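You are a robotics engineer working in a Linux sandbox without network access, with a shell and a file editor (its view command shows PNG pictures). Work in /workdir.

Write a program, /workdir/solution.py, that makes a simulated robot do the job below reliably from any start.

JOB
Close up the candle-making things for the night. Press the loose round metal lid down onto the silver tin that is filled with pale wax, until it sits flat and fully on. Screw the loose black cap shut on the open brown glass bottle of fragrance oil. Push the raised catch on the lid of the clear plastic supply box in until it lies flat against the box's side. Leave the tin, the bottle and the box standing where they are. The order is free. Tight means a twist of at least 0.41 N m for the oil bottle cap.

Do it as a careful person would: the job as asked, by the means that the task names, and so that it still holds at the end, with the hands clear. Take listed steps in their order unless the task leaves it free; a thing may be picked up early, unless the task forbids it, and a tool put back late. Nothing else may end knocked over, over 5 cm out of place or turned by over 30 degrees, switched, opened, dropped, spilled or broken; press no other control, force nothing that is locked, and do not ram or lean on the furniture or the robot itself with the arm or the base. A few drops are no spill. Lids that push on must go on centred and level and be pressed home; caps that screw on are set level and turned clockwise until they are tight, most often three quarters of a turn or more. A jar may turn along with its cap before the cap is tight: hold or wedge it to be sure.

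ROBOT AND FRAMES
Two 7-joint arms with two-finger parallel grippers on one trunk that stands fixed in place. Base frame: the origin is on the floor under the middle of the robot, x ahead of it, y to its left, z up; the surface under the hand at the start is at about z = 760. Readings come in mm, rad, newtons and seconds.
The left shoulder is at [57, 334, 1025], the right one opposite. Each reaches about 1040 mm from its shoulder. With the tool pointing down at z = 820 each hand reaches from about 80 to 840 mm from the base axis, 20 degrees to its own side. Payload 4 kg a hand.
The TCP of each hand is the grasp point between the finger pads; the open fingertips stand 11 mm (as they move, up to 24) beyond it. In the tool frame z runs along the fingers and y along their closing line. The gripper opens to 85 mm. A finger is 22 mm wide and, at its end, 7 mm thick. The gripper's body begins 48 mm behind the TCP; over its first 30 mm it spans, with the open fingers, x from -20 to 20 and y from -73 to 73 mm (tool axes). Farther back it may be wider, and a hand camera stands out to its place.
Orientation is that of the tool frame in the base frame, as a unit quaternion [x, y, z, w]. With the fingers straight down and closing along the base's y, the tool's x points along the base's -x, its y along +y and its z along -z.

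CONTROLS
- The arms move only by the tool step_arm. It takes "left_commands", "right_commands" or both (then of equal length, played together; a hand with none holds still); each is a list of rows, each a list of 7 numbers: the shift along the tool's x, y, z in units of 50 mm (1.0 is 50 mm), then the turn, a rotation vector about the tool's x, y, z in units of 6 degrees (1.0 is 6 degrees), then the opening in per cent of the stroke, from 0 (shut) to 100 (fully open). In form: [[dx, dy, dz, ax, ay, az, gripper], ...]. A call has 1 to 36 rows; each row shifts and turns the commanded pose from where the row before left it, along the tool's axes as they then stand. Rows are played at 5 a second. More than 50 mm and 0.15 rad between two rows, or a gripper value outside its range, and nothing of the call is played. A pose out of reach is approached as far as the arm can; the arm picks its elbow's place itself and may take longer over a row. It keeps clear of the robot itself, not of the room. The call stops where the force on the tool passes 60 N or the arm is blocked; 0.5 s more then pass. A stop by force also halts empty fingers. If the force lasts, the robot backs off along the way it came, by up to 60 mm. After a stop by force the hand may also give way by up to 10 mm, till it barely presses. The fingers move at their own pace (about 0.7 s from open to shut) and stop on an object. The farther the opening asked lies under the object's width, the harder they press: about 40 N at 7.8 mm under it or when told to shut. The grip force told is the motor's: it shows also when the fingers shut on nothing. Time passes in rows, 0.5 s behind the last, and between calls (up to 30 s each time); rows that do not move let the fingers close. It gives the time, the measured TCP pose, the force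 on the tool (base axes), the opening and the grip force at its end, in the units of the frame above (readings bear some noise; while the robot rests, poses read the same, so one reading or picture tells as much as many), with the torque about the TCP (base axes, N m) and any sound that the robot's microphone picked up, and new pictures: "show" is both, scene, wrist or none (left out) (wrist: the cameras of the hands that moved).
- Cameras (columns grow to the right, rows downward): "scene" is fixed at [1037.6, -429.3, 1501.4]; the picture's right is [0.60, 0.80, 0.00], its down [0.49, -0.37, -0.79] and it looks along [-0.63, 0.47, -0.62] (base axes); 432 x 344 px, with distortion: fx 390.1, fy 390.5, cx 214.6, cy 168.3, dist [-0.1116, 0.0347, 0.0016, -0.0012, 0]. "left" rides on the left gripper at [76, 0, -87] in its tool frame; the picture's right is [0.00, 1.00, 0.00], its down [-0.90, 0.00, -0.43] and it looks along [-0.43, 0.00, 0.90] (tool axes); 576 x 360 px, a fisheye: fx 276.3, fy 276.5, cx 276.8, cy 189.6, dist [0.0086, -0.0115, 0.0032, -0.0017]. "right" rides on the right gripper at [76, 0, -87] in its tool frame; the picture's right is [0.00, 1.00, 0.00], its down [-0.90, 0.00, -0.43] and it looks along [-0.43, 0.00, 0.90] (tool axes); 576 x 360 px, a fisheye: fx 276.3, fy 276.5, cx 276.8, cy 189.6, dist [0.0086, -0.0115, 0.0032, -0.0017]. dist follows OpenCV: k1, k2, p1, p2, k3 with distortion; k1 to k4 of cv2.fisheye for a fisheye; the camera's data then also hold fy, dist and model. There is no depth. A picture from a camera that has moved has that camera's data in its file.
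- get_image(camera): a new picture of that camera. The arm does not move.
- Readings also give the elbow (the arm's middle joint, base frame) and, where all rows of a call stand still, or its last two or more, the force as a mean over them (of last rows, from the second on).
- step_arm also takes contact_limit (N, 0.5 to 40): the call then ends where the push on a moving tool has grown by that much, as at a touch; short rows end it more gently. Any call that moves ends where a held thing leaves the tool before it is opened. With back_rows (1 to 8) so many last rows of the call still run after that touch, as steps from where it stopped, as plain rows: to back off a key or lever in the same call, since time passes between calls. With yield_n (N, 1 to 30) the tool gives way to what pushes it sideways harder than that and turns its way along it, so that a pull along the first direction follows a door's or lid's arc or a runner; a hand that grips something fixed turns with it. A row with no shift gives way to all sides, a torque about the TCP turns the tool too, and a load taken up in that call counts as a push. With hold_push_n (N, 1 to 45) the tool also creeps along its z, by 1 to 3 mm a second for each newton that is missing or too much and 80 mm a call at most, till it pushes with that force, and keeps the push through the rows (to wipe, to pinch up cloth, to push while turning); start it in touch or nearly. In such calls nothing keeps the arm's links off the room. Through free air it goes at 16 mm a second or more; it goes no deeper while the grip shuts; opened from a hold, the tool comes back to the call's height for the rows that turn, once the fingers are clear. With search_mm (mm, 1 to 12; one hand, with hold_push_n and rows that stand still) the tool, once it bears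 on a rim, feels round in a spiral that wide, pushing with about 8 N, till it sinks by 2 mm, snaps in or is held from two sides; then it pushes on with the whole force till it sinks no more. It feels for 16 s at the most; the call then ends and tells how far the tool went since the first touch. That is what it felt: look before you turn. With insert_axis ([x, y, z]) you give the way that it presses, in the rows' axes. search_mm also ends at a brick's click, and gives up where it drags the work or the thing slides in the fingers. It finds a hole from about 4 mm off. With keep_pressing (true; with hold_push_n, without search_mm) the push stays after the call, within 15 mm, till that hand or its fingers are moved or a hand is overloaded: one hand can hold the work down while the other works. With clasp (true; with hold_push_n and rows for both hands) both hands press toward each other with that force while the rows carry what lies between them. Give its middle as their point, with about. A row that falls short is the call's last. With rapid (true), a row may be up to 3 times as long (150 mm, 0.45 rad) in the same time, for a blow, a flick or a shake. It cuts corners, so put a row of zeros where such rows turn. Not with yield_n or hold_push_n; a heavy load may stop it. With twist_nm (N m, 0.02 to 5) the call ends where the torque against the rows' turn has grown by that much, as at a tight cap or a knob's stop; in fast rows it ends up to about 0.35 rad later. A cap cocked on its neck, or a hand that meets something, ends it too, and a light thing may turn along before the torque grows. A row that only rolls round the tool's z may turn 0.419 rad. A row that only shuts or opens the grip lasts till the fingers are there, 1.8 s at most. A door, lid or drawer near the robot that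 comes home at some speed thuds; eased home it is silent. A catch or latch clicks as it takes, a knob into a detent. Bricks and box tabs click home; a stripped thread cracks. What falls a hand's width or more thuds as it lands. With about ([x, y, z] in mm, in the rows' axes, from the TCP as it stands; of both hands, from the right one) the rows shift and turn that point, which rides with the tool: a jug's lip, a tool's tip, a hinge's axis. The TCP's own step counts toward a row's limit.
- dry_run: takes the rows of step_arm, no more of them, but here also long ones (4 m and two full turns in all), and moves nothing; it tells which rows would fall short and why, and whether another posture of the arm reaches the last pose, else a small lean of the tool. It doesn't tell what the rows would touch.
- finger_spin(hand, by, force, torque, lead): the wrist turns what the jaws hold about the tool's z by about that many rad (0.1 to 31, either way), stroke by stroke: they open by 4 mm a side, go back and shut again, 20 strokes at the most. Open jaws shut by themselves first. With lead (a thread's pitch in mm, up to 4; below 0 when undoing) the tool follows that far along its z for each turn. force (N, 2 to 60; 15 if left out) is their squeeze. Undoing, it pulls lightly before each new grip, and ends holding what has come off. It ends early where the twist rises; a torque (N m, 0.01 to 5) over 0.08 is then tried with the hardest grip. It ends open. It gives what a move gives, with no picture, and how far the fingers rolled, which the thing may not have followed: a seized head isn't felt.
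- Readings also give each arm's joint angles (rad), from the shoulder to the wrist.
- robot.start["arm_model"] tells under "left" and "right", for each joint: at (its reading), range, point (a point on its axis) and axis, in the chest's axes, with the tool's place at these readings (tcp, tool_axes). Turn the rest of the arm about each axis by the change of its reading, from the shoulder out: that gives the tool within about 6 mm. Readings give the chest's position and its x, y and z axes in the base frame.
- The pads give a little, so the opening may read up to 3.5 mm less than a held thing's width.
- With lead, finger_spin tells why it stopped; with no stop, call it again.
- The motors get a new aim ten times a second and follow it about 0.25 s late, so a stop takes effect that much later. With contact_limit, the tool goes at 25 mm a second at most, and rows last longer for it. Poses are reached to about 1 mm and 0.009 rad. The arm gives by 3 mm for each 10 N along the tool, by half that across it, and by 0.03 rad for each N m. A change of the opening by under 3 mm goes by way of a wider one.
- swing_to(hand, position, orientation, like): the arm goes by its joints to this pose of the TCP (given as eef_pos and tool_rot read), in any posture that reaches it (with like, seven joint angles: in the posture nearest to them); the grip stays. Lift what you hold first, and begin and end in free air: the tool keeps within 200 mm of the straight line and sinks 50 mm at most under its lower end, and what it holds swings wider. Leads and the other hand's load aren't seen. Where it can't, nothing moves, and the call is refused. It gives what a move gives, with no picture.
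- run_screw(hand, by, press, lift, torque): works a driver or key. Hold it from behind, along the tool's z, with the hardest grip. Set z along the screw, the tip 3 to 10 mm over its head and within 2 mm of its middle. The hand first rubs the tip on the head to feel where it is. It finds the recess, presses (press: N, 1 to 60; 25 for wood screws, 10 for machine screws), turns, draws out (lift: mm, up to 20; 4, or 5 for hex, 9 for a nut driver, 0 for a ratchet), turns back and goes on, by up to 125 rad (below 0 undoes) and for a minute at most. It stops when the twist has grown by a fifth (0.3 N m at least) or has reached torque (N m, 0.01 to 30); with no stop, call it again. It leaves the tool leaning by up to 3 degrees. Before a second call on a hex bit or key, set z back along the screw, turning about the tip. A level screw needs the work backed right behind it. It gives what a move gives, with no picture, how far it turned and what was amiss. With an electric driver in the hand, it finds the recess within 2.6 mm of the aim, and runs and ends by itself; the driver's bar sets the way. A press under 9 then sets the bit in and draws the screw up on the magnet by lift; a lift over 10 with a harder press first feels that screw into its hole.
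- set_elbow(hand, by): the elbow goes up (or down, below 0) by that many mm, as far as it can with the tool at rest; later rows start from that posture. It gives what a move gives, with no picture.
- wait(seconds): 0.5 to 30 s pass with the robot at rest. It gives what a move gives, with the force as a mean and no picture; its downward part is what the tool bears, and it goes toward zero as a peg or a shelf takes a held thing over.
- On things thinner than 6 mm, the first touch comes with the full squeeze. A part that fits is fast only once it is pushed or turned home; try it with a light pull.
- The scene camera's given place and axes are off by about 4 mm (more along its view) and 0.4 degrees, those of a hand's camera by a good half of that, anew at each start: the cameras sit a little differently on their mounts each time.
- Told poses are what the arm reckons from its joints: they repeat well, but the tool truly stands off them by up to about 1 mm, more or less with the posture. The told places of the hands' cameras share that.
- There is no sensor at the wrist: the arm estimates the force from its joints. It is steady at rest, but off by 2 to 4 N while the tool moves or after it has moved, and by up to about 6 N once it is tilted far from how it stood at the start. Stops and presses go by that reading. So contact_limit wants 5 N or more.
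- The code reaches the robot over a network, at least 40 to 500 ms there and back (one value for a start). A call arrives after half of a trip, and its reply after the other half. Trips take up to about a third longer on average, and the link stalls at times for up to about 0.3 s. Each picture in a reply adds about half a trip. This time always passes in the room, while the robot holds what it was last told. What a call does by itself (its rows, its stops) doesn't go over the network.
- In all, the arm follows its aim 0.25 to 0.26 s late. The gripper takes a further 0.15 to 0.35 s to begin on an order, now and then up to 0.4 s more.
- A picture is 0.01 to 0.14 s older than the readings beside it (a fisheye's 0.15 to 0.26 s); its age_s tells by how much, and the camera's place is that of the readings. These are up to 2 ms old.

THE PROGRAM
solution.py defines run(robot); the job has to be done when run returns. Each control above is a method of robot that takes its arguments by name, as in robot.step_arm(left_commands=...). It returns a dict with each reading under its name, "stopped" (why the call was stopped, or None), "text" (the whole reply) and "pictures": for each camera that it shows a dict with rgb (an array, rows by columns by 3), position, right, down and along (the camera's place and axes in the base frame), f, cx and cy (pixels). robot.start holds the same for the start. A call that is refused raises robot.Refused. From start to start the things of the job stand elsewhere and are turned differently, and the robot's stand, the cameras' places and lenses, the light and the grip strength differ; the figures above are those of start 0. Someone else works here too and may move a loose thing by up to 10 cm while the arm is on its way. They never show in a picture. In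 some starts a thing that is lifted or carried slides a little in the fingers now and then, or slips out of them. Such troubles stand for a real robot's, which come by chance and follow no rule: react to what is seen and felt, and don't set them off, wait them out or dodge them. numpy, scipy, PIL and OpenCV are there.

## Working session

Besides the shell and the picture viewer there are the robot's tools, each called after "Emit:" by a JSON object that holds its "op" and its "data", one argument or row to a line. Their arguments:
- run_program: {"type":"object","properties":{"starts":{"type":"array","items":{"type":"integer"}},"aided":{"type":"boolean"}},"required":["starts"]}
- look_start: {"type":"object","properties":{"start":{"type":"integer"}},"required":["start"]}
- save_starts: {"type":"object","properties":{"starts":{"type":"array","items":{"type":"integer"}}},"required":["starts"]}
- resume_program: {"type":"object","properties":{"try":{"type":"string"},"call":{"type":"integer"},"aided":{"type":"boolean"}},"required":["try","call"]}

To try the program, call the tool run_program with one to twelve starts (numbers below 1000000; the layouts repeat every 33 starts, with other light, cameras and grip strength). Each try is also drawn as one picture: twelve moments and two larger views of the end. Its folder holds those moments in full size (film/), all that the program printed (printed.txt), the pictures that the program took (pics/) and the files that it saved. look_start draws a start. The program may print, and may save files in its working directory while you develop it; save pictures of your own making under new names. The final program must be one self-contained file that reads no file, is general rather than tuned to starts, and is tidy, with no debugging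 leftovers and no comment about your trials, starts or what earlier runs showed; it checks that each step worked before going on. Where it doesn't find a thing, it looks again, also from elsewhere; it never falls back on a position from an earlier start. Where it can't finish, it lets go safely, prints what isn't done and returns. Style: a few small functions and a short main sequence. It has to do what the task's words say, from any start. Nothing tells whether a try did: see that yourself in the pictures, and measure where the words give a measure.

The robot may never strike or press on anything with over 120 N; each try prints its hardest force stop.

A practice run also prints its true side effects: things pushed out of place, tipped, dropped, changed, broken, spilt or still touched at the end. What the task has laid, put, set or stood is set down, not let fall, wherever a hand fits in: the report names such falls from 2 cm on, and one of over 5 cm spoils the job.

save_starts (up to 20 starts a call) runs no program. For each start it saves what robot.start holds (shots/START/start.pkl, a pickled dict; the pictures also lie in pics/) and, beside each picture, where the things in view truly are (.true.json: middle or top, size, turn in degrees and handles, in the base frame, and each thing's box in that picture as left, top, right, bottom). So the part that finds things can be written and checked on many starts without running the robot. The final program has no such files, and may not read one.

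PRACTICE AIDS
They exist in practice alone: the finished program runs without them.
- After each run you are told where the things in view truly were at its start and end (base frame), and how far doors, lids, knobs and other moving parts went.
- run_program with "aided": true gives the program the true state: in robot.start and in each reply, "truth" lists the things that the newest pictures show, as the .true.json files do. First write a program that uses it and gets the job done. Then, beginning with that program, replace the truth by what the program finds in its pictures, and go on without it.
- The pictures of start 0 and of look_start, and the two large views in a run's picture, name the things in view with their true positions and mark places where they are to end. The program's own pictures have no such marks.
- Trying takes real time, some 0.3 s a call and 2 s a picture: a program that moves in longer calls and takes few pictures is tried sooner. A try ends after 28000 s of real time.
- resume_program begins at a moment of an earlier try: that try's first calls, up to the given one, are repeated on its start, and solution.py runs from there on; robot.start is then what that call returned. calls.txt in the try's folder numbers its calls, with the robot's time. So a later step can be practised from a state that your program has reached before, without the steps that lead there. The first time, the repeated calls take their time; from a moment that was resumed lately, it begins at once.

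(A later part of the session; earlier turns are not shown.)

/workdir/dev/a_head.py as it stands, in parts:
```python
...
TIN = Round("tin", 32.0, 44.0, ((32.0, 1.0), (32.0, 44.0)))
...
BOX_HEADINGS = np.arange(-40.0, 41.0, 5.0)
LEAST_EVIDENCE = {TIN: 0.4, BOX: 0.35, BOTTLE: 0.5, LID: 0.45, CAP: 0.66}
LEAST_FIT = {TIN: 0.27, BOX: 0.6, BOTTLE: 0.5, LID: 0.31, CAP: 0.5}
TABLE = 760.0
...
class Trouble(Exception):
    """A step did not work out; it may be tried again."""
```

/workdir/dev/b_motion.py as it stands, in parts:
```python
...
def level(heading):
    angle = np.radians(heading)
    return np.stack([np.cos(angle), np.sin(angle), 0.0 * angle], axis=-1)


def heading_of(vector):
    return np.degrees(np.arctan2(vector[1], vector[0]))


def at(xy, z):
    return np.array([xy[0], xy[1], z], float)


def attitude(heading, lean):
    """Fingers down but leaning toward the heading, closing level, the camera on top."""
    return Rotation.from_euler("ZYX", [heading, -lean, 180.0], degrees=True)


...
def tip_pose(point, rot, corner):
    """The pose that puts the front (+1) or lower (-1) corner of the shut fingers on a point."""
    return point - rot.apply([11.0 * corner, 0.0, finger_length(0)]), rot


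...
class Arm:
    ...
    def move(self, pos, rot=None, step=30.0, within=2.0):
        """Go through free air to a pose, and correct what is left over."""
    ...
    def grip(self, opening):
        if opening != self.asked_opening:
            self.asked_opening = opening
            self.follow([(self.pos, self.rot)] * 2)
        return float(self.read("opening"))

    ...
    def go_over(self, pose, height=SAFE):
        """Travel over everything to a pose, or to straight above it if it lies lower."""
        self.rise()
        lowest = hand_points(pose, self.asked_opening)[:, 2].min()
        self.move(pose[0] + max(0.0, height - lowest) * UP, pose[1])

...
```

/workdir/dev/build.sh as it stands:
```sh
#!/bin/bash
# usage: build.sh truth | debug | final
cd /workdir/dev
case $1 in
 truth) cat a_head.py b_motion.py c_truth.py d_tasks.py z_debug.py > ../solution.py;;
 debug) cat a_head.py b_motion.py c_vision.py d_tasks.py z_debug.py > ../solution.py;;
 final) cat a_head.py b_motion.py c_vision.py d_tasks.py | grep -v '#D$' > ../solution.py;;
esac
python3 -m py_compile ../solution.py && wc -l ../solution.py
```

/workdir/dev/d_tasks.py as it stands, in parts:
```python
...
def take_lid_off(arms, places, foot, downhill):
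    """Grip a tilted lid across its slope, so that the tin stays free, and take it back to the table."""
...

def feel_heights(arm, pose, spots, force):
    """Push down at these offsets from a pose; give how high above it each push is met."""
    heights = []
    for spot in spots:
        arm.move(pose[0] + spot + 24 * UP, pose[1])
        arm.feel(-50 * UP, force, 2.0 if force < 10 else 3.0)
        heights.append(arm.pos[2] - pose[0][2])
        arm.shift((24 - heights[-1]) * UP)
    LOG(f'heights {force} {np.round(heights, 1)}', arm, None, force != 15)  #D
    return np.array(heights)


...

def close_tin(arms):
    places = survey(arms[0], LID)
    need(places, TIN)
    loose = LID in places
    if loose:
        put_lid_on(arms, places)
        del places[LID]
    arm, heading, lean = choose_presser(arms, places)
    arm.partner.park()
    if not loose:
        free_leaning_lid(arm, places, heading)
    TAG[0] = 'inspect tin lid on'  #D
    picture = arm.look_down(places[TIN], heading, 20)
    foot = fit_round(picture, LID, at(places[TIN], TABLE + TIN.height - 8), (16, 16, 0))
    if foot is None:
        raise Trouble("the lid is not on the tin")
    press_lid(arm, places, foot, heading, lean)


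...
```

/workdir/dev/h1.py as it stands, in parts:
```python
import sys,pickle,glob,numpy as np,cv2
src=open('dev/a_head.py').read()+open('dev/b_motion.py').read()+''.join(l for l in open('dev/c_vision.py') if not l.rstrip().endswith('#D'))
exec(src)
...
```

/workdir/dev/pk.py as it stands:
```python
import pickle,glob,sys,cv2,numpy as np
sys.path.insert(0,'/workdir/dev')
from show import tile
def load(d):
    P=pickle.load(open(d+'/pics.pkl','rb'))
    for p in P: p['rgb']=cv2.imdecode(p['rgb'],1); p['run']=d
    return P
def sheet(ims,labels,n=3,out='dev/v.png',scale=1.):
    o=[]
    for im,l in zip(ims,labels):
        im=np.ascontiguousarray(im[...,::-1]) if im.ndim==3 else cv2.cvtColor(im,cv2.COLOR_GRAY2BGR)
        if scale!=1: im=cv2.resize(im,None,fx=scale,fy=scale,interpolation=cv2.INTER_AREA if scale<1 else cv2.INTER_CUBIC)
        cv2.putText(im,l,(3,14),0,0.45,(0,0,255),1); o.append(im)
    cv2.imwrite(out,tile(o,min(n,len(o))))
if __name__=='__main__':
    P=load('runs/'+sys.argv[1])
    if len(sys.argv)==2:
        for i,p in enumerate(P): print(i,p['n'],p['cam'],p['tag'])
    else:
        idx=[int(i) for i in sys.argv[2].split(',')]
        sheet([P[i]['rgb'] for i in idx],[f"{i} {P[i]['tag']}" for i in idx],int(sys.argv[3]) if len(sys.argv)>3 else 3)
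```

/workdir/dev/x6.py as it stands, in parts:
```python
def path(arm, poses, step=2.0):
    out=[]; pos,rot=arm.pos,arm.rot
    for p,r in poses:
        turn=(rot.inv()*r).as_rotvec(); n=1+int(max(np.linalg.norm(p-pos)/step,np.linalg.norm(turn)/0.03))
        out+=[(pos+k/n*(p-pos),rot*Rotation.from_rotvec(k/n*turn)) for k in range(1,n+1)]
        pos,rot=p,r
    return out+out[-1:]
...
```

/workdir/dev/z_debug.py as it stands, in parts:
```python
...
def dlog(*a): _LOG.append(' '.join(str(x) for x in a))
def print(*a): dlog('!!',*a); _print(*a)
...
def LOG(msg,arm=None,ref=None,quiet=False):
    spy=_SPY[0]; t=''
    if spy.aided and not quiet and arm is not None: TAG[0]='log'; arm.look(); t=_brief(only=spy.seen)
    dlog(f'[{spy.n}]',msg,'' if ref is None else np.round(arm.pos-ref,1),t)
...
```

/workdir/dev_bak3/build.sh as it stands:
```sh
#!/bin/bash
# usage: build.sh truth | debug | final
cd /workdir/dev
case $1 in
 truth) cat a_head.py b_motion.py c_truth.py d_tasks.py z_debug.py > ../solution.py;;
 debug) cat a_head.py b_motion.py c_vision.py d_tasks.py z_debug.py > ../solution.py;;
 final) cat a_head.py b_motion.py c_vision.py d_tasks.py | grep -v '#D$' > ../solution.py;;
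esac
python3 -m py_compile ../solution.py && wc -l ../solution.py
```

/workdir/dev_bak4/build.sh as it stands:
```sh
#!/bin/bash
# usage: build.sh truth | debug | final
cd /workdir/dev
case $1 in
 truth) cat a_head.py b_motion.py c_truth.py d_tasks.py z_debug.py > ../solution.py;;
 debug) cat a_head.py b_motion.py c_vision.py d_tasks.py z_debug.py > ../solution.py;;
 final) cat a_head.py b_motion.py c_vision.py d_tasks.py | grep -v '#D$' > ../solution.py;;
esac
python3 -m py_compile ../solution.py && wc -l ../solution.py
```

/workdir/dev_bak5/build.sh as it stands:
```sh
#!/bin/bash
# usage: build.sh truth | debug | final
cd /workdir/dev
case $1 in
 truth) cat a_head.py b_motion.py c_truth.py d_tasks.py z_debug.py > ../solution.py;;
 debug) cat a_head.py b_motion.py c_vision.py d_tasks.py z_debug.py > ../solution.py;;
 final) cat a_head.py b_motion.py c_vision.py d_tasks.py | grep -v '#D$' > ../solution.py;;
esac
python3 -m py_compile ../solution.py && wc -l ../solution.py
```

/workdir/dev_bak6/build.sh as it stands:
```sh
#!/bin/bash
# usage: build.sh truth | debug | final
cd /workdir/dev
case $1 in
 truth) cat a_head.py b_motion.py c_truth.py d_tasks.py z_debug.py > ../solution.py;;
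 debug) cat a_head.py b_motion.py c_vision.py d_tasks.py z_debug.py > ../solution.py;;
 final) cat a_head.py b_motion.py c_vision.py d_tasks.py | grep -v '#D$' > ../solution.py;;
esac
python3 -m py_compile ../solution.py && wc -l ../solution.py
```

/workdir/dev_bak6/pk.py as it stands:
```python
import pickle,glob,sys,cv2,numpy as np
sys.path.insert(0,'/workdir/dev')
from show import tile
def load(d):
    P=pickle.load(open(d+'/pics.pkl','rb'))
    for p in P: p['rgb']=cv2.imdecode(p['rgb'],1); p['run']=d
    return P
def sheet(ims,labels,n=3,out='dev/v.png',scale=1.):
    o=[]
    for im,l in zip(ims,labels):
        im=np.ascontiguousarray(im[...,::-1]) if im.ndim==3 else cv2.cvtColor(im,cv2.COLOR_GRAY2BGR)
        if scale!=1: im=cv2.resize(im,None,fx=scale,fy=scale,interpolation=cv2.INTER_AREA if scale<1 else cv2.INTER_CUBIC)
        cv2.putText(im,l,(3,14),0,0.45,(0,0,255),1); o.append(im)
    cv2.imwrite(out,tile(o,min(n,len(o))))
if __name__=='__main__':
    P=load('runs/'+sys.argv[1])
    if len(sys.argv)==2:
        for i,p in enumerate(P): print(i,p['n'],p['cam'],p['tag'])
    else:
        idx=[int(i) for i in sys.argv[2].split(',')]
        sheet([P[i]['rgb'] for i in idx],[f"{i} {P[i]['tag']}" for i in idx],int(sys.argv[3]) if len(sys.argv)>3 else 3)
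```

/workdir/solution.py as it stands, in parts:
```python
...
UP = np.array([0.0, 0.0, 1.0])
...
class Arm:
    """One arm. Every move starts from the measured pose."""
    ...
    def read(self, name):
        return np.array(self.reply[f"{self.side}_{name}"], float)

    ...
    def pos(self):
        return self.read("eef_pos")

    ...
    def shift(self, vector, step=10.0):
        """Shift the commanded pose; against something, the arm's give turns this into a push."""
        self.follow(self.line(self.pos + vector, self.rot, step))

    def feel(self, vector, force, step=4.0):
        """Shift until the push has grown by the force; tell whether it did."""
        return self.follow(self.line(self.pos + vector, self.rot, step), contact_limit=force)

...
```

```bash
cd /workdir; for s in 144 152; do echo == $s; grep -E "RES|take off|leaning|heights|!!" runs/051_start$s/log.txt | cut -c1-125; done
```

```text
== 144
RES (0, 3, 0, -9) off 13 dir -103 z 807.0 tilt 21 tin [728.0, 180.0, 782.0] 0
!! the tin was not found
RES     -> off 13 dir -103 z 807.0 tilt 21 tin [728.0, 180.0, 782.0] 0
   leaning 0.06 89.0
[100] heights 7.0 [8.1]  
[112] heights 7.0 [7.8 9.5 2.7 8.3]  
[119] take off -108 72 w 69.2  lid [725, 167, 806] y-91 t21; candle [728, 180, 782] y-177 t0; cap [580, 80, 766] y-90 t0; bot
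!! the lid lay tilted at the tin
RES     -> off 168 dir 155 z 766.0 tilt 0 tin [728.0, 180.0, 782.0] 0
RES (0, 2, 0, 0) off 1 dir 90 z 802.0 tilt 0 tin [728.0, 180.0, 782.0] 0
   leaning 0.0 0.0
[184] heights 7.0 [0.8]  
[187] heights 28.0 [1.]  
[200] heights 15.0 [1.1 1.  1.  1. ]  lid [730, 180, 802] y-177 t0; candle [730, 180, 782] y-177 t0; cap [580, 80, 766] y-90 
RES closed
RES     -> off 0 dir 0 z 802.0 tilt 0 tin [730.0, 180.0, 782.0] 0
   leaning 0.0 160.0
[244] heights 7.0 [1.5]  
[247] heights 28.0 [1.3]  
[260] heights 15.0 [1.3 1.2 1.4 1.4]  lid [731, 180, 802] y-177 t0; candle [731, 180, 782] y-177 t0; cap [580, 80, 766] y-90 
RES closed
RES     -> off 0 dir 0 z 802.0 tilt 0 tin [731.0, 180.0, 782.0] 0
   leaning 0.02 163.0
[304] heights 7.0 [1.6]  
[307] heights 28.0 [1.4]  
[320] heights 15.0 [1.1 1.3 1.5 1.3]  lid [733, 180, 802] y-177 t0; candle [733, 180, 782] y-177 t0; cap [580, 80, 766] y-90 
RES closed
RES     -> off 0 dir 0 z 802.0 tilt 0 tin [733.0, 180.0, 782.0] 0
RES stuck
== 152
RES (0, 3, 0, -9) off 36 dir -103 z 792.0 tilt 54 tin [716.0, 150.0, 782.0] 0
   leaning 0.59 -92.0
[67] take off -92 -92 w 70.0  lid [716, 114, 792] y-60 t54; candle [716, 150, 782] y-167 t0; cap [680, 80, 766] y-90 t0; bott
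!! the lid lay tilted at the tin
RES     -> off 126 dir 121 z 766.0 tilt 0 tin [716.0, 150.0, 782.0] 0
RES (0, 2, 0, 0) off 3 dir -72 z 810.0 tilt 15 tin [716.0, 150.0, 782.0] 0
   leaning 0.12 180.0
[132] heights 7.0 [8.2]  
[144] heights 7.0 [9.8 9.1 4.3 4.1]  
[151] take off -55 -55 w 70.7  lid [720, 147, 808] y2 t18; candle [716, 152, 782] y-167 t0; cap [680, 80, 766] y-90 t0; bottl
!! the lid lay tilted at the tin
RES     -> off 123 dir 122 z 766.0 tilt 0 tin [716.0, 152.0, 782.0] 0
RES (-9, 3, 12, 0) off 11 dir 165 z 808.0 tilt 22 tin [716.0, 152.0, 782.0] 0
   leaning 0.0 0.0
[217] heights 7.0 [8.]  
[229] heights 7.0 [6.4 8.  8.4 8.8]  
[236] take off 155 -25 w 71.2  lid [704, 157, 807] y37 t24; candle [717, 153, 782] y-167 t0; cap [680, 80, 766] y-90 t0; bott
!! the lid lay tilted at the tin
RES     -> off 124 dir 124 z 766.0 tilt 0 tin [717.0, 153.0, 782.0] 0
RES (-55, 56, 0, 0) off 34 dir 180 z 792.0 tilt 55 tin [717.0, 153.0, 782.0] 0
   leaning 0.7 178.0
[297] take off 178 -2 w 69.2  lid [682, 155, 793] y57 t54; candle [717, 153, 782] y-167 t0; cap [680, 80, 766] y-90 t0; bottl
!! the lid lay tilted at the tin
RES     -> off 120 dir 121 z 766.0 tilt 0 tin [717.0, 153.0, 782.0] 0
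RES (8, 3, 0, 6) off 13 dir 13 z 807.0 tilt 21 tin [717.0, 153.0, 782.0] 0
   leaning 0.1 -155.0
[362] heights 7.0 [6.]  
[374] heights 7.0 [10.2  3.1  8.9  0.5]  
[381] take off 16 16 w 69.2  lid [730, 156, 806] y30 t22; candle [715, 152, 782] y-166 t0; cap [680, 80, 766] y-90 t0; bottle
!! the lid lay tilted at the tin
RES     -> off 116 dir 119 z 766.0 tilt 0 tin [715.0, 152.0, 782.0] 0
RES (14, 14, 0, -8) off 35 dir -45 z 792.0 tilt 54 tin [715.0, 152.0, 782.0] 0
   leaning 0.69 -42.0
[443] take off -42 -42 w 69.2  lid [743, 129, 791] y18 t52; candle [715, 152, 782] y-166 t0; cap [680, 80, 766] y-90 t0; bott
!! the lid lay tilted at the tin
RES     -> off 125 dir 125 z 766.0 tilt 0 tin [715.0, 152.0, 782.0] 0
RES (0, 14, 0, 12) off 16 dir 75 z 806.0 tilt 22 tin [715.0, 152.0, 782.0] 0
   leaning 0.26 -113.0
[508] heights 7.0 [6.8]  
[520] heights 7.0 [6.9 0.9 8.9 7.2]  
[527] take off 78 -102 w 69.2  lid [719, 167, 806] y28 t23; candle [715, 152, 782] y-166 t0; cap [680, 80, 766] y-90 t0; bott
!! the lid lay tilted at the tin
RES     -> off 125 dir 125 z 766.0 tilt 0 tin [715.0, 152.0, 782.0] 0
```

```bash
cd /workdir; grep -E "survey" runs/051_start144/log.txt | cut -c1-40 | head -5; grep -h ">>" runs/051_start144/log.txt | sed 's/\[[0-9]*\]//; s/[0-9.]\+/N/g' | sort | uniq -c | sort -rn | head -12 | cut -c1-200; cat > /tmp/p.py <<'E'
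import pickle,glob,numpy as np,sys
for d in sorted(glob.glob('runs/051_start144')+glob.glob('runs/0[34]8_start*')):
    C=pickle.load(open(d+'/calls.pkl','rb'))
    for i,(n,k,kw,r) in enumerate(C):
        if kw.get('contact_limit')==28.0:
            s='left' if 'left_commands' in kw else 'right'; p=C[i-1][3]
            print(d[5:],n,'z',p[s+'_eef_pos'][2],'->',r[s+'_eef_pos'][2],'F',p[s+'_ft_force'],'->',r[s+'_ft_force'],{a:b for a,b in r.items() if 'sound' in a or 'heard' in a},(r['stopped'] or '')[-60:])
print(list(r))
E
python3 /tmp/p.py
```

```text
survey | tin 0.87/0.43 e2 | box 0.90/0.4
survey | tin 0.41/0.24 e12 | box 0.90/0.
survey | tin 0.40/0.23 e11 | box 0.82/0.
survey | tin 0.41/0.24 e11 | box 0.88/0.
survey | tin 0.41/0.24 e9 | box 0.82/0.4
      1    >>  heard: snap
038_start118 72 z 833.8 -> 832.7 F [0.5, 0.7, 0.5] -> [-1.1, 0.8, 3.6] {'heard': 'snap'} ose now lies on the row's line, as far along as the tool got
038_start119 70 z 832.9 -> 831.6 F [0.4, 0.8, 0.3] -> [-0.4, 1.5, 3.9] {'heard': 'snap'} ose now lies on the row's line, as far along as the tool got
038_start120 290 z 833.7 -> 832.4 F [-2.0, 2.2, 1.0] -> [-0.4, 1.1, 1.4] {'heard': 'snap'} ose now lies on the row's line, as far along as the tool got
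038_start121 153 z 835.7 -> 834.4 F [-0.6, -1.0, -0.5] -> [-2.6, -1.4, -0.2] {'heard': 'snap'} ose now lies on the row's line, as far along as the tool got
038_start122 69 z 832.8 -> 831.8 F [0.6, -1.5, 2.2] -> [-0.9, -0.8, 4.4] {'heard': 'snap'} ose now lies on the row's line, as far along as the tool got
038_start123 72 z 834.6 -> 833.3 F [1.3, -1.2, 0.9] -> [-0.4, -0.3, 3.8] {'heard': 'snap'} ose now lies on the row's line, as far along as the tool got
038_start124 298 z 833.9 -> 832.8 F [-0.4, 1.7, 0.4] -> [-1.5, 1.6, 2.0] {'heard': 'snap'} ose now lies on the row's line, as far along as the tool got
038_start125 71 z 833.5 -> 832.1 F [-0.3, 0.3, 2.1] -> [0.0, 1.2, 3.7] {'heard': 'snap'} ose now lies on the row's line, as far along as the tool got
038_start126 70 z 833.5 -> 832.4 F [-1.5, -0.8, 1.4] -> [-3.3, 0.3, 4.8] {'heard': 'snap'} ose now lies on the row's line, as far along as the tool got
038_start127 283 z 832.7 -> 831.5 F [-1.3, 0.4, 2.1] -> [-2.0, 0.4, 1.8] {'heard': 'snap'} ose now lies on the row's line, as far along as the tool got
038_start128 350 z 833.9 -> 832.4 F [-1.0, 0.4, 0.5] -> [-1.2, 0.8, 2.0] {'heard': 'snap'} ose now lies on the row's line, as far along as the tool got
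038_start129 70 z 834.2 -> 832.9 F [-1.5, -1.3, 1.3] -> [-2.5, -1.3, 3.8] {'heard': 'snap'} ose now lies on the row's line, as far along as the tool got
048_start132 92 z 832.1 -> 830.8 F [-0.1, 0.3, 0.2] -> [0.4, 0.1, 2.5] {'heard': 'snap'} ose now lies on the row's line, as far along as the tool got
048_start133 73 z 833.4 -> 832.4 F [-0.4, 1.3, -0.7] -> [-1.7, 2.6, 1.7] {'heard': 'snap'} ose now lies on the row's line, as far along as the tool got
048_start134 72 z 831.7 -> 830.6 F [1.3, -0.9, 2.7] -> [-0.2, 0.5, 3.1] {'heard': 'snap'} ose now lies on the row's line, as far along as the tool got
048_start135 85 z 833.6 -> 832.4 F [-0.8, 0.0, 0.5] -> [-1.6, 1.4, 3.9] {'heard': 'snap'} ose now lies on the row's line, as far along as the tool got
048_start136 71 z 833.5 -> 832.5 F [-0.3, 0.0, 1.9] -> [0.4, -0.5, 3.0] {'heard': 'snap'} ose now lies on the row's line, as far along as the tool got
048_start137 622 z 834.4 -> 833.1 F [-1.4, 0.9, 1.6] -> [-3.1, 1.4, 3.7] {'heard': 'snap'} ose now lies on the row's line, as far along as the tool got
048_start138 72 z 834.0 -> 832.7 F [0.3, -1.1, -0.8] -> [-0.6, -0.5, 0.9] {'heard': 'snap'} ose now lies on the row's line, as far along as the tool got
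048_start139 74 z 834.1 -> 833.0 F [-2.1, -0.6, 1.4] -> [-1.3, 0.3, 3.1] {'heard': 'snap'} ose now lies on the row's line, as far along as the tool got
048_start140 155 z 833.7 -> 832.5 F [0.5, 2.6, 3.4] -> [-0.2, 3.5, 4.7] {'heard': 'snap'} ose now lies on the row's line, as far along as the tool got
048_start141 70 z 833.5 -> 832.3 F [1.5, -1.2, 0.7] -> [0.1, 0.0, 2.6] {'heard': 'snap'} ose now lies on the row's line, as far along as the tool got
048_start142 91 z 833.2 -> 832.0 F [-0.8, 0.5, 0.6] -> [-0.7, -0.7, 3.4] {'heard': 'snap'} ose now lies on the row's line, as far along as the tool got
051_start144 186 z 855.8 -> 832.8 F [0.5, 0.3, 0.0] -> [-0.1, -0.1, 4.0] {} ose now lies on the row's line, as far along as the tool got
051_start144 246 z 855.7 -> 833.1 F [1.2, -0.3, 0.3] -> [0.4, -0.3, 3.4] {} ose now lies on the row's line, as far along as the tool got
051_start144 306 z 855.8 -> 833.2 F [-1.3, -0.1, 1.0] -> [-0.5, 1.5, 3.7] {} ose now lies on the row's line, as far along as the tool got
['stopped', 'taken']
```

```bash
cd /workdir; grep -B2 -A2 "heard" runs/051_start144/log.txt | cut -c1-150; grep -h "heard" runs/0[345]*/log.txt | sed 's/\[[0-9]*\]//' | sort | uniq -c; cat > /tmp/p.py <<'E'
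import pickle,glob,numpy as np,sys
for d,rng in (('runs/051_start144',range(181,200)),('runs/048_start141',range(68,80))):
    C=pickle.load(open(d+'/calls.pkl','rb'))
    for i,(n,k,kw,r) in enumerate(C):
        if n in rng and k=='step_arm':
            s='left' if 'left_commands' in kw else 'right'
            print(n,len(kw[s+'_commands']),kw.get('contact_limit'),r['time'],r[s+'_eef_pos'],r[s+'_ft_force'],r.get('heard'),(r['stopped'] or '')[:110])
E
python3 /tmp/p.py
```

```text
   leaning 0.0 0.0
   [178] fit tin lid 360 0.51 moved [-0.2  0.   0. ] err [0.3 0.5 0. ]
   >> [184] heard: snap
[184] heights 7.0 [0.8]  
[187] heights 28.0 [1.]  
     50    >>  heard: snap
      7    >>  heard: thud
      1    >>  heard: thud, thud
181 3 None 280.4 [735.5, 181.0, 883.9] [0.4, -0.3, 0.3] None 
182 2 None 281.3 [735.0, 179.2, 855.9] [-0.4, 0.0, -0.1] None 
183 26 7.0 285.2 [736.0, 178.6, 832.6] [0.0, -0.2, 1.7] None stopped in row 16 (left hand): the force on the tool changed by as much as was asked; the commanded pose now l
184 3 None 286.3 [735.1, 179.1, 855.6] [0.1, 0.2, -1.0] snap 
185 2 None 287.3 [735.7, 179.5, 855.8] [0.5, 0.3, 0.0] None 
186 17 28.0 291.3 [736.6, 180.0, 832.8] [-0.1, -0.1, 4.0] None stopped in row 17 (left hand): the force on the tool changed by as much as was asked; the commanded pose now l
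187 3 None 292.5 [736.0, 179.4, 854.5] [0.8, 0.0, 0.3] None 
188 2 None 293.5 [716.5, 184.3, 855.8] [1.5, -0.1, -0.8] None 
189 17 15.0 296.7 [717.1, 184.5, 832.9] [0.2, 0.1, 1.8] None stopped in row 13 (left hand): the force on the tool changed by as much as was asked; the commanded pose now l
190 3 None 297.9 [716.9, 184.3, 855.7] [0.5, 0.1, 0.9] None 
191 2 None 298.9 [739.9, 198.9, 854.6] [-0.3, -0.4, -0.4] None 
192 17 15.0 302.1 [740.6, 198.4, 832.8] [-0.3, 0.5, 1.6] None stopped in row 13 (left hand): the force on the tool changed by as much as was asked; the commanded pose now l
193 3 None 303.3 [740.5, 198.4, 855.0] [0.1, 0.4, -0.4] None 
194 3 None 304.5 [731.1, 161.0, 855.6] [0.3, -0.1, -0.4] None 
195 17 15.0 307.8 [731.7, 160.9, 832.8] [0.0, -0.4, 2.2] None stopped in row 13 (left hand): the force on the tool changed by as much as was asked; the commanded pose now l
196 3 None 308.9 [732.1, 161.6, 854.9] [1.2, -0.6, 0.6] None 
197 2 None 309.9 [752.9, 175.6, 855.2] [-0.3, 1.4, 0.6] None 
198 17 15.0 313.3 [754.0, 175.4, 832.8] [-0.4, -0.5, 1.6] None stopped in row 14 (left hand): the force on the tool changed by as much as was asked; the commanded pose now l
199 3 None 314.5 [753.7, 175.7, 854.9] [-0.6, -0.6, 1.0] None 
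68 3 None 116.5 [800.7, 135.1, 851.6] [0.9, -0.4, 0.1] None 
69 15 5.0 119.9 [801.7, 135.2, 833.5] [1.5, -1.2, 0.7] None stopped in row 13 (left hand): the force on the tool changed by as much as was asked; the commanded pose now l
70 16 28.0 122.7 [802.1, 134.6, 832.3] [0.1, 0.0, 2.6] snap stopped in row 11 (left hand): the force on the tool changed by as much as was asked; the commanded pose now l
71 2 None 123.9 [801.2, 134.9, 843.4] [1.7, -1.4, -1.1] None 
72 2 None 125.7 [782.9, 139.7, 844.6] [1.5, -1.3, -0.6] None 
73 12 15.0 128.5 [784.1, 138.9, 832.3] [0.3, -0.1, 2.0] None stopped in row 11 (left hand): the force on the tool changed by as much as was asked; the commanded pose now l
74 2 None 129.5 [782.8, 139.3, 843.0] [2.1, -0.8, -1.6] None 
75 2 None 130.7 [805.8, 152.8, 845.2] [0.4, -1.4, -1.3] None 
76 12 15.0 133.5 [806.5, 153.1, 832.3] [0.8, -0.3, 2.3] None stopped in row 11 (left hand): the force on the tool changed by as much as was asked; the commanded pose now l
77 2 None 135.3 [805.8, 152.7, 842.8] [0.8, -0.5, -0.4] None 
78 3 None 136.6 [796.0, 116.2, 845.2] [0.9, -0.3, 0.3] None 
79 12 15.0 139.5 [796.0, 116.0, 832.4] [1.5, -0.7, 3.3] None stopped in row 11 (left hand): the force on the tool changed by as much as was asked; the commanded pose now l
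```

```bash
cd /workdir; cat > /tmp/p.py <<'E'
import sys; sys.path.insert(0,'dev')
from pk import load
last=None
for p in load('runs/051_start144'):
    if 130<p['n']<210:
        l,t=p['truth']['tin lid'],p['truth']['lavender tin candle']
        s=(l['centre'],l['yaw'],l['tilt'],t['centre'],t['yaw'])
        if s!=last: print(p['n'],p['tag'],s,'tin lid' in p['seen'])
        last=s
print(l); print(t)
E
python3 /tmp/p.py; cat dev/x_common.py; cat dev/x13.py; sed -n 180,186p runs/051_start144/calls.txt | cut -c1-150
```

```text
135 inspect lavender tin candle held ([657.0, 197.0, 872.0], -177.0, 0, [728.0, 180.0, 782.0], -177.0) True
138 near lavender tin candle ([703.0, 184.0, 827.0], -178.0, 0, [728.0, 180.0, 782.0], -177.0) True
146  ([728.0, 181.0, 802.0], -177.0, 0, [728.0, 180.0, 782.0], -177.0) False
200 log ([730.0, 180.0, 802.0], -177.0, 0, [730.0, 180.0, 782.0], -177.0) True
{'name': 'tin lid', 'centre': [730.0, 180.0, 802.0], 'size': [71.0, 71.0, 12.0], 'yaw': -177.0, 'tilt': 0, 'foot_top_z': [795.0, 808.0]}
{'name': 'lavender tin candle', 'centre': [730.0, 180.0, 782.0], 'size': [64.0, 64.0, 44.0], 'yaw': -177.0, 'tilt': 0, 'foot_top_z': [760.0, 804.0]}

def tr(robot, side='left'):
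    T={t['name']:t for t in robot.get_image(camera=side)['truth']}
    return T
def show(robot, arm, msg):
    T=tr(robot); l,c=T.get('tin lid'),T.get('lavender tin candle')
    ex=[x[:150] for x in arm.reply['text'].split('\n') if x.strip() and not x.startswith(('stops so far','taken','time:','left_','right_','chest','left joints','right joints','truth','pictures')) and 'changed by as much' not in x]
    print(msg, 'lid',l and [*map(int,l['centre']),'t',l['tilt'],'y',int(l['yaw'])],'tin',c and [*map(int,c['centre']),'t',c['tilt'],'y',int(c['yaw'])],'rel',l and c and (c['yaw']-l['yaw']+15)%30-15,'tcp',arm.pos.round(1),'F',arm.read('ft_force').round().tolist(),ex)
    return T

def run(robot):
    arm=Arm(robot,'right'); arm.asked_opening=26.
    pos,rot=arm.pos,arm.rot
    for way in (1,-1):
        poses=[(pos+100*UP,rot),(pos+100*UP,rot*Rotation.from_euler('z',90*way,degrees=True)),(pos+100*UP,Rotation.from_rotvec(np.pi*attitude(68.77,45).apply(UP))*rot)]
        r=robot.dry_run(**arm.rows(poses)); print({k:v for k,v in r.items() if k!='pictures'})
    r=robot.dry_run(**arm.rows(poses[:1])); print({k:v for k,v in r.items() if k!='pictures'})
180 279.0 s step_arm
181 280.4 s step_arm
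182 281.3 s step_arm
183 285.2 s step_arm
184 286.3 s step_arm
185 287.3 s step_arm
186 291.3 s step_arm
```

```bash
cd /workdir; cat > dev/x16.py <<'E'

def run(robot):
    arm=Arm(robot,'left'); arm.asked_opening=0.
    def show(m):
        h=arm.reply.get('heard'); z=arm.pos[2]; F=arm.read('ft_force')
        T={t['name']:t for t in robot.get_image(camera='left')['truth']}; l=T.get('tin lid',{})
        _print(m,h,z,F,l.get('centre'),l.get('foot_top_z'),l.get('tilt'))
    show('start')
    for f in (28,28,40):
        arm.feel(-50*UP,float(f),3.0); show(f)
    arm.shift(-15*UP,3.0); show('shift')
    arm.shift(25*UP); show('up')
E
bash dev/build.sh debug; cat dev/x16.py >> solution.py
```

```text
1237 ../solution.py
```

Emit:
{"op": "resume_program", "data": {
  "try": "051_start144",
  "call": 182,
  "aided": true
}}

```text
start 144: the program ran to its end; ended at 295 s after 11 calls; force stops 0; side effects: none; picture: runs/052_start144/film.png
truly, at the start (base frame, mm): lavender tin candle middle [728.0, 180.0, 782.0], turned -177.0 degrees; fragrance oil bottle middle [621.0, -7.0, 800.0], turned 53.0 degrees; supply box catch middle [598.0, -170.0, 813.0], turned to 80.0 degrees (shut 0.0, open 80.0); tin lid middle [580.0, 250.0, 766.0], turned -90.0 degrees; oil bottle cap middle [580.0, 80.0, 766.0], turned -90.0 degrees; dye bottle middle [638.0, -221.0, 805.0], turned -176.0 degrees; dye bottle cap middle [637.0, -167.0, 805.0], turned -178.0 degrees; dye bottle cap middle [639.0, -239.0, 805.0], turned -176.0 degrees; dye bottle middle [637.0, -149.0, 805.0], turned -178.0 degrees; supply box lid middle [669.0, -170.0, 829.0], turned to -0.0 degrees (shut 0.0, open 115.0); long tealight wick middle [638.0, -98.0, 810.0], turned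 -90.0 degrees; dye bottle cap middle [627.0, -183.0, 774.0], turned -178.0 degrees; dye bottle middle [629.0, -226.0, 774.0], turned 3.0 degrees; dye bottle middle [627.0, -165.0, 774.0], turned -178.0 degrees; dye bottle cap middle [630.0, -244.0, 774.0], turned 3.0 degrees; long tealight wick middle [672.0, -210.0, 810.0], turned -90.0 degrees
truly, at the end (base frame, mm): lavender tin candle middle [729.0, 181.0, 782.0], turned -177.0 degrees; fragrance oil bottle middle [621.0, -7.0, 800.0], turned 53.0 degrees; supply box catch middle [598.0, -170.0, 813.0], turned to 80.0 degrees (shut 0.0, open 80.0); tin lid middle [729.0, 181.0, 800.0], turned -177.0 degrees; tabbed wick middle [786.0, 196.0, 790.0], turned -90.0 degrees; tabbed wick middle [822.0, 221.0, 790.0], turned -90.0 degrees; tabbed wick middle [795.0, 262.0, 790.0], turned -90.0 degrees; tabbed wick middle [832.0, 243.0, 790.0], turned -90.0 degrees; wick centring bar middle [875.0, 190.0, 761.0], turned -85.0 degrees; fluted tart mould middle [815.0, 320.0, 770.0], turned -90.0 degrees; wick centring bar middle [905.0, 190.0, 761.0], turned -94.0 degrees; oil bottle cap middle [580.0, 80.0, 766.0], turned -90.0 degrees; fluted tart mould middle [815.0, 400.0, 770.0], turned -90.0 degrees; gift box lid middle [990.0, 190.0, 782.0], turned -86.0 degrees; kraft gift box middle [990.0, 190.0, 773.0], turned -86.0 degrees; dye bottle cap middle [639.0, -239.0, 805.0], turned -176.0 degrees
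truly, parts that move: supply box catch turns from 0 (shut) to 80 (open) degrees: 80 at the start, 80 to 80 on the way, 80 at the end; supply box lid turns from 0 (shut) to 115 (open) degrees: -0 at the start, -0 to -0 on the way, -0 at the end
start None 856.0 [-0.4  0.  -0.1] [728.0, 181.0, 802.0] [795.0, 808.0] 0
28 snap 831.5 [-0.9 -0.3  4. ] [729.0, 180.0, 800.0] [794.0, 807.0] 0
28 None 831.5 [-0.5 -0.6  3.4] [729.0, 180.0, 800.0] [794.0, 807.0] 0
40 None 831.5 [ 0.  -0.3  5. ] [730.0, 180.0, 800.0] [794.0, 807.0] 0
shift None 831.0 [-2.9  0.7 21.5] [730.0, 180.0, 800.0] [794.0, 807.0] 0
up None 838.8 [-0.3  0.3  0.3] [729.0, 181.0, 800.0] [794.0, 807.0] 0
```

Emit:
{"op": "resume_program", "data": {
  "try": "051_start144",
  "call": 185,
  "aided": true
}}

```text
start 144: the program ran to its end; ended at 301 s after 11 calls; force stops 0; side effects: none; picture: runs/053_start144/film.png
truly, at the start (base frame, mm): lavender tin candle middle [728.0, 180.0, 782.0], turned -177.0 degrees; fragrance oil bottle middle [621.0, -7.0, 800.0], turned 53.0 degrees; supply box catch middle [598.0, -170.0, 813.0], turned to 80.0 degrees (shut 0.0, open 80.0); tin lid middle [580.0, 250.0, 766.0], turned -90.0 degrees; oil bottle cap middle [580.0, 80.0, 766.0], turned -90.0 degrees; dye bottle middle [638.0, -221.0, 805.0], turned -176.0 degrees; dye bottle cap middle [637.0, -167.0, 805.0], turned -178.0 degrees; dye bottle cap middle [639.0, -239.0, 805.0], turned -176.0 degrees; dye bottle middle [637.0, -149.0, 805.0], turned -178.0 degrees; supply box lid middle [669.0, -170.0, 829.0], turned to -0.0 degrees (shut 0.0, open 115.0); long tealight wick middle [638.0, -98.0, 810.0], turned -90.0 degrees; dye bottle cap middle [627.0, -183.0, 774.0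], turned -178.0 degrees; dye bottle middle [629.0, -226.0, 774.0], turned 3.0 degrees; dye bottle middle [627.0, -165.0, 774.0], turned -178.0 degrees; dye bottle cap middle [630.0, -244.0, 774.0], turned 3.0 degrees; long tealight wick middle [672.0, -210.0, 810.0], turned -90.0 degrees
truly, at the end (base frame, mm): lavender tin candle middle [729.0, 181.0, 782.0], turned -177.0 degrees; fragrance oil bottle middle [621.0, -7.0, 800.0], turned 53.0 degrees; supply box catch middle [598.0, -170.0, 813.0], turned to 80.0 degrees (shut 0.0, open 80.0); tin lid middle [729.0, 181.0, 802.0], turned -177.0 degrees; tabbed wick middle [786.0, 196.0, 790.0], turned -90.0 degrees; tabbed wick middle [822.0, 221.0, 790.0], turned -90.0 degrees; tabbed wick middle [795.0, 262.0, 790.0], turned -90.0 degrees; tabbed wick middle [832.0, 243.0, 790.0], turned -90.0 degrees; wick centring bar middle [875.0, 190.0, 761.0], turned -85.0 degrees; fluted tart mould middle [815.0, 320.0, 770.0], turned -90.0 degrees; wick centring bar middle [905.0, 190.0, 761.0], turned -94.0 degrees; oil bottle cap middle [580.0, 80.0, 766.0], turned -90.0 degrees; fluted tart mould middle [815.0, 400.0, 770.0], turned -90.0 degrees; gift box lid middle [990.0, 190.0, 782.0], turned -86.0 degrees; kraft gift box middle [990.0, 190.0, 773.0], turned -86.0 degrees; dye bottle cap middle [639.0, -239.0, 805.0], turned -176.0 degrees
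truly, parts that move: supply box catch turns from 0 (shut) to 80 (open) degrees: 80 at the start, 80 to 80 on the way, 80 at the end; supply box lid turns from 0 (shut) to 115 (open) degrees: -0 at the start, -0 to -0 on the way, -0 at the end
start None 855.8 [0.5 0.3 0. ] [728.0, 180.0, 802.0] [795.0, 808.0] 0
28 None 832.7 [-1.2  0.9  3.6] [729.0, 181.0, 802.0] [795.0, 808.0] 0
28 None 832.7 [0.1 0.9 4.1] [729.0, 181.0, 802.0] [795.0, 808.0] 0
40 None 832.7 [-0.5  0.2  5. ] [730.0, 181.0, 802.0] [795.0, 808.0] 0
shift None 832.2 [-4.6  1.1 22.1] [730.0, 181.0, 802.0] [795.0, 808.0] 0
up None 840.2 [0.5 0.7 1.2] [729.0, 181.0, 802.0] [795.0, 808.0] 0
```

```bash
cd /workdir; python3 - <<'E'
def sub(f,a,b):
    s=open(f).read(); assert s.count(a)==1,(f,a,s.count(a)); open(f,'w').write(s.replace(a,b))
sub('dev/a_head.py','LEAST_EVIDENCE = {TIN: 0.4,','LEAST_EVIDENCE = {TIN: 0.33,')
s=open('dev/d_tasks.py').read()
i,j=s.index('def feel_heights'),s.index('def close_tin')
s=s[:i]+'''def feel_heights(arm, pose, spots, force, depth):
    """Push down at these offsets from a pose, to a force or a depth; give the heights reached."""
    heights = []
    for spot in spots:
        arm.move(pose[0] + spot + 24 * UP, pose[1])
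        arm.feel(-(24 + depth) * UP, force, 3.0)
        heights.append(arm.pos[2] - pose[0][2])
        if arm.reply.get("heard"): dlog('heard at', force, arm.reply["heard"])  #D
        arm.shift((24 - heights[-1]) * UP)
    LOG(f'heights {force} {np.round(heights, 1)}', arm, None, force != 15)  #D
    return np.array(heights)


def press_lid(arm, places, foot, heading, lean):
    """Feel that the lid is over the rim; press it home in the middle, then all round."""
    pose = tip_pose(at(foot, TABLE + TIN.height + 3), attitude(heading, lean), -1)
    sides = level(heading + np.array([180, 90, 270, 0]))
    arm.grip(0.0)
    arm.go_over(pose)
    heights = feel_heights(arm, pose, 15 * sides, 7.0, -1.0)
    if np.sort(heights)[-2] > 5:
        downhill = heading_of(-heights @ sides)
        take_lid_off((arm, arm.partner), places, at(foot, TABLE + TIN.height - 2), downhill)
    if feel_heights(arm, pose, [0 * UP], 28.0, 40.0) < -4:
        raise Trouble("the lid is not on the tin")
    heights = feel_heights(arm, pose, 19 * sides, 15.0, 25.0)
    if np.abs(heights).max() > 3 or np.ptp(heights) > 1.5:
        raise Trouble("the lid does not sit flat and fully on")


'''+s[j:]
open('dev/d_tasks.py','w').write(s)
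E
cat dev/sm.sh; bash dev/build.sh debug
```

```text
#!/bin/bash
# sm.sh RUN: short summary
for d in $(ls -d runs/$1_start* | sort -t t -k3 -n); do echo "== ${d##*start} $(grep END $d/log.txt | sed -E 's/ y-?[0-9]+//g; s/END //')"; grep -E "!!|came along|\] rim|^slid|tilt -6|turn over|held thing" $d/log.txt | sed -E 's/; (cap|bottle|catch) \[.*//' | cut -c1-150; done
1237 ../solution.py
```

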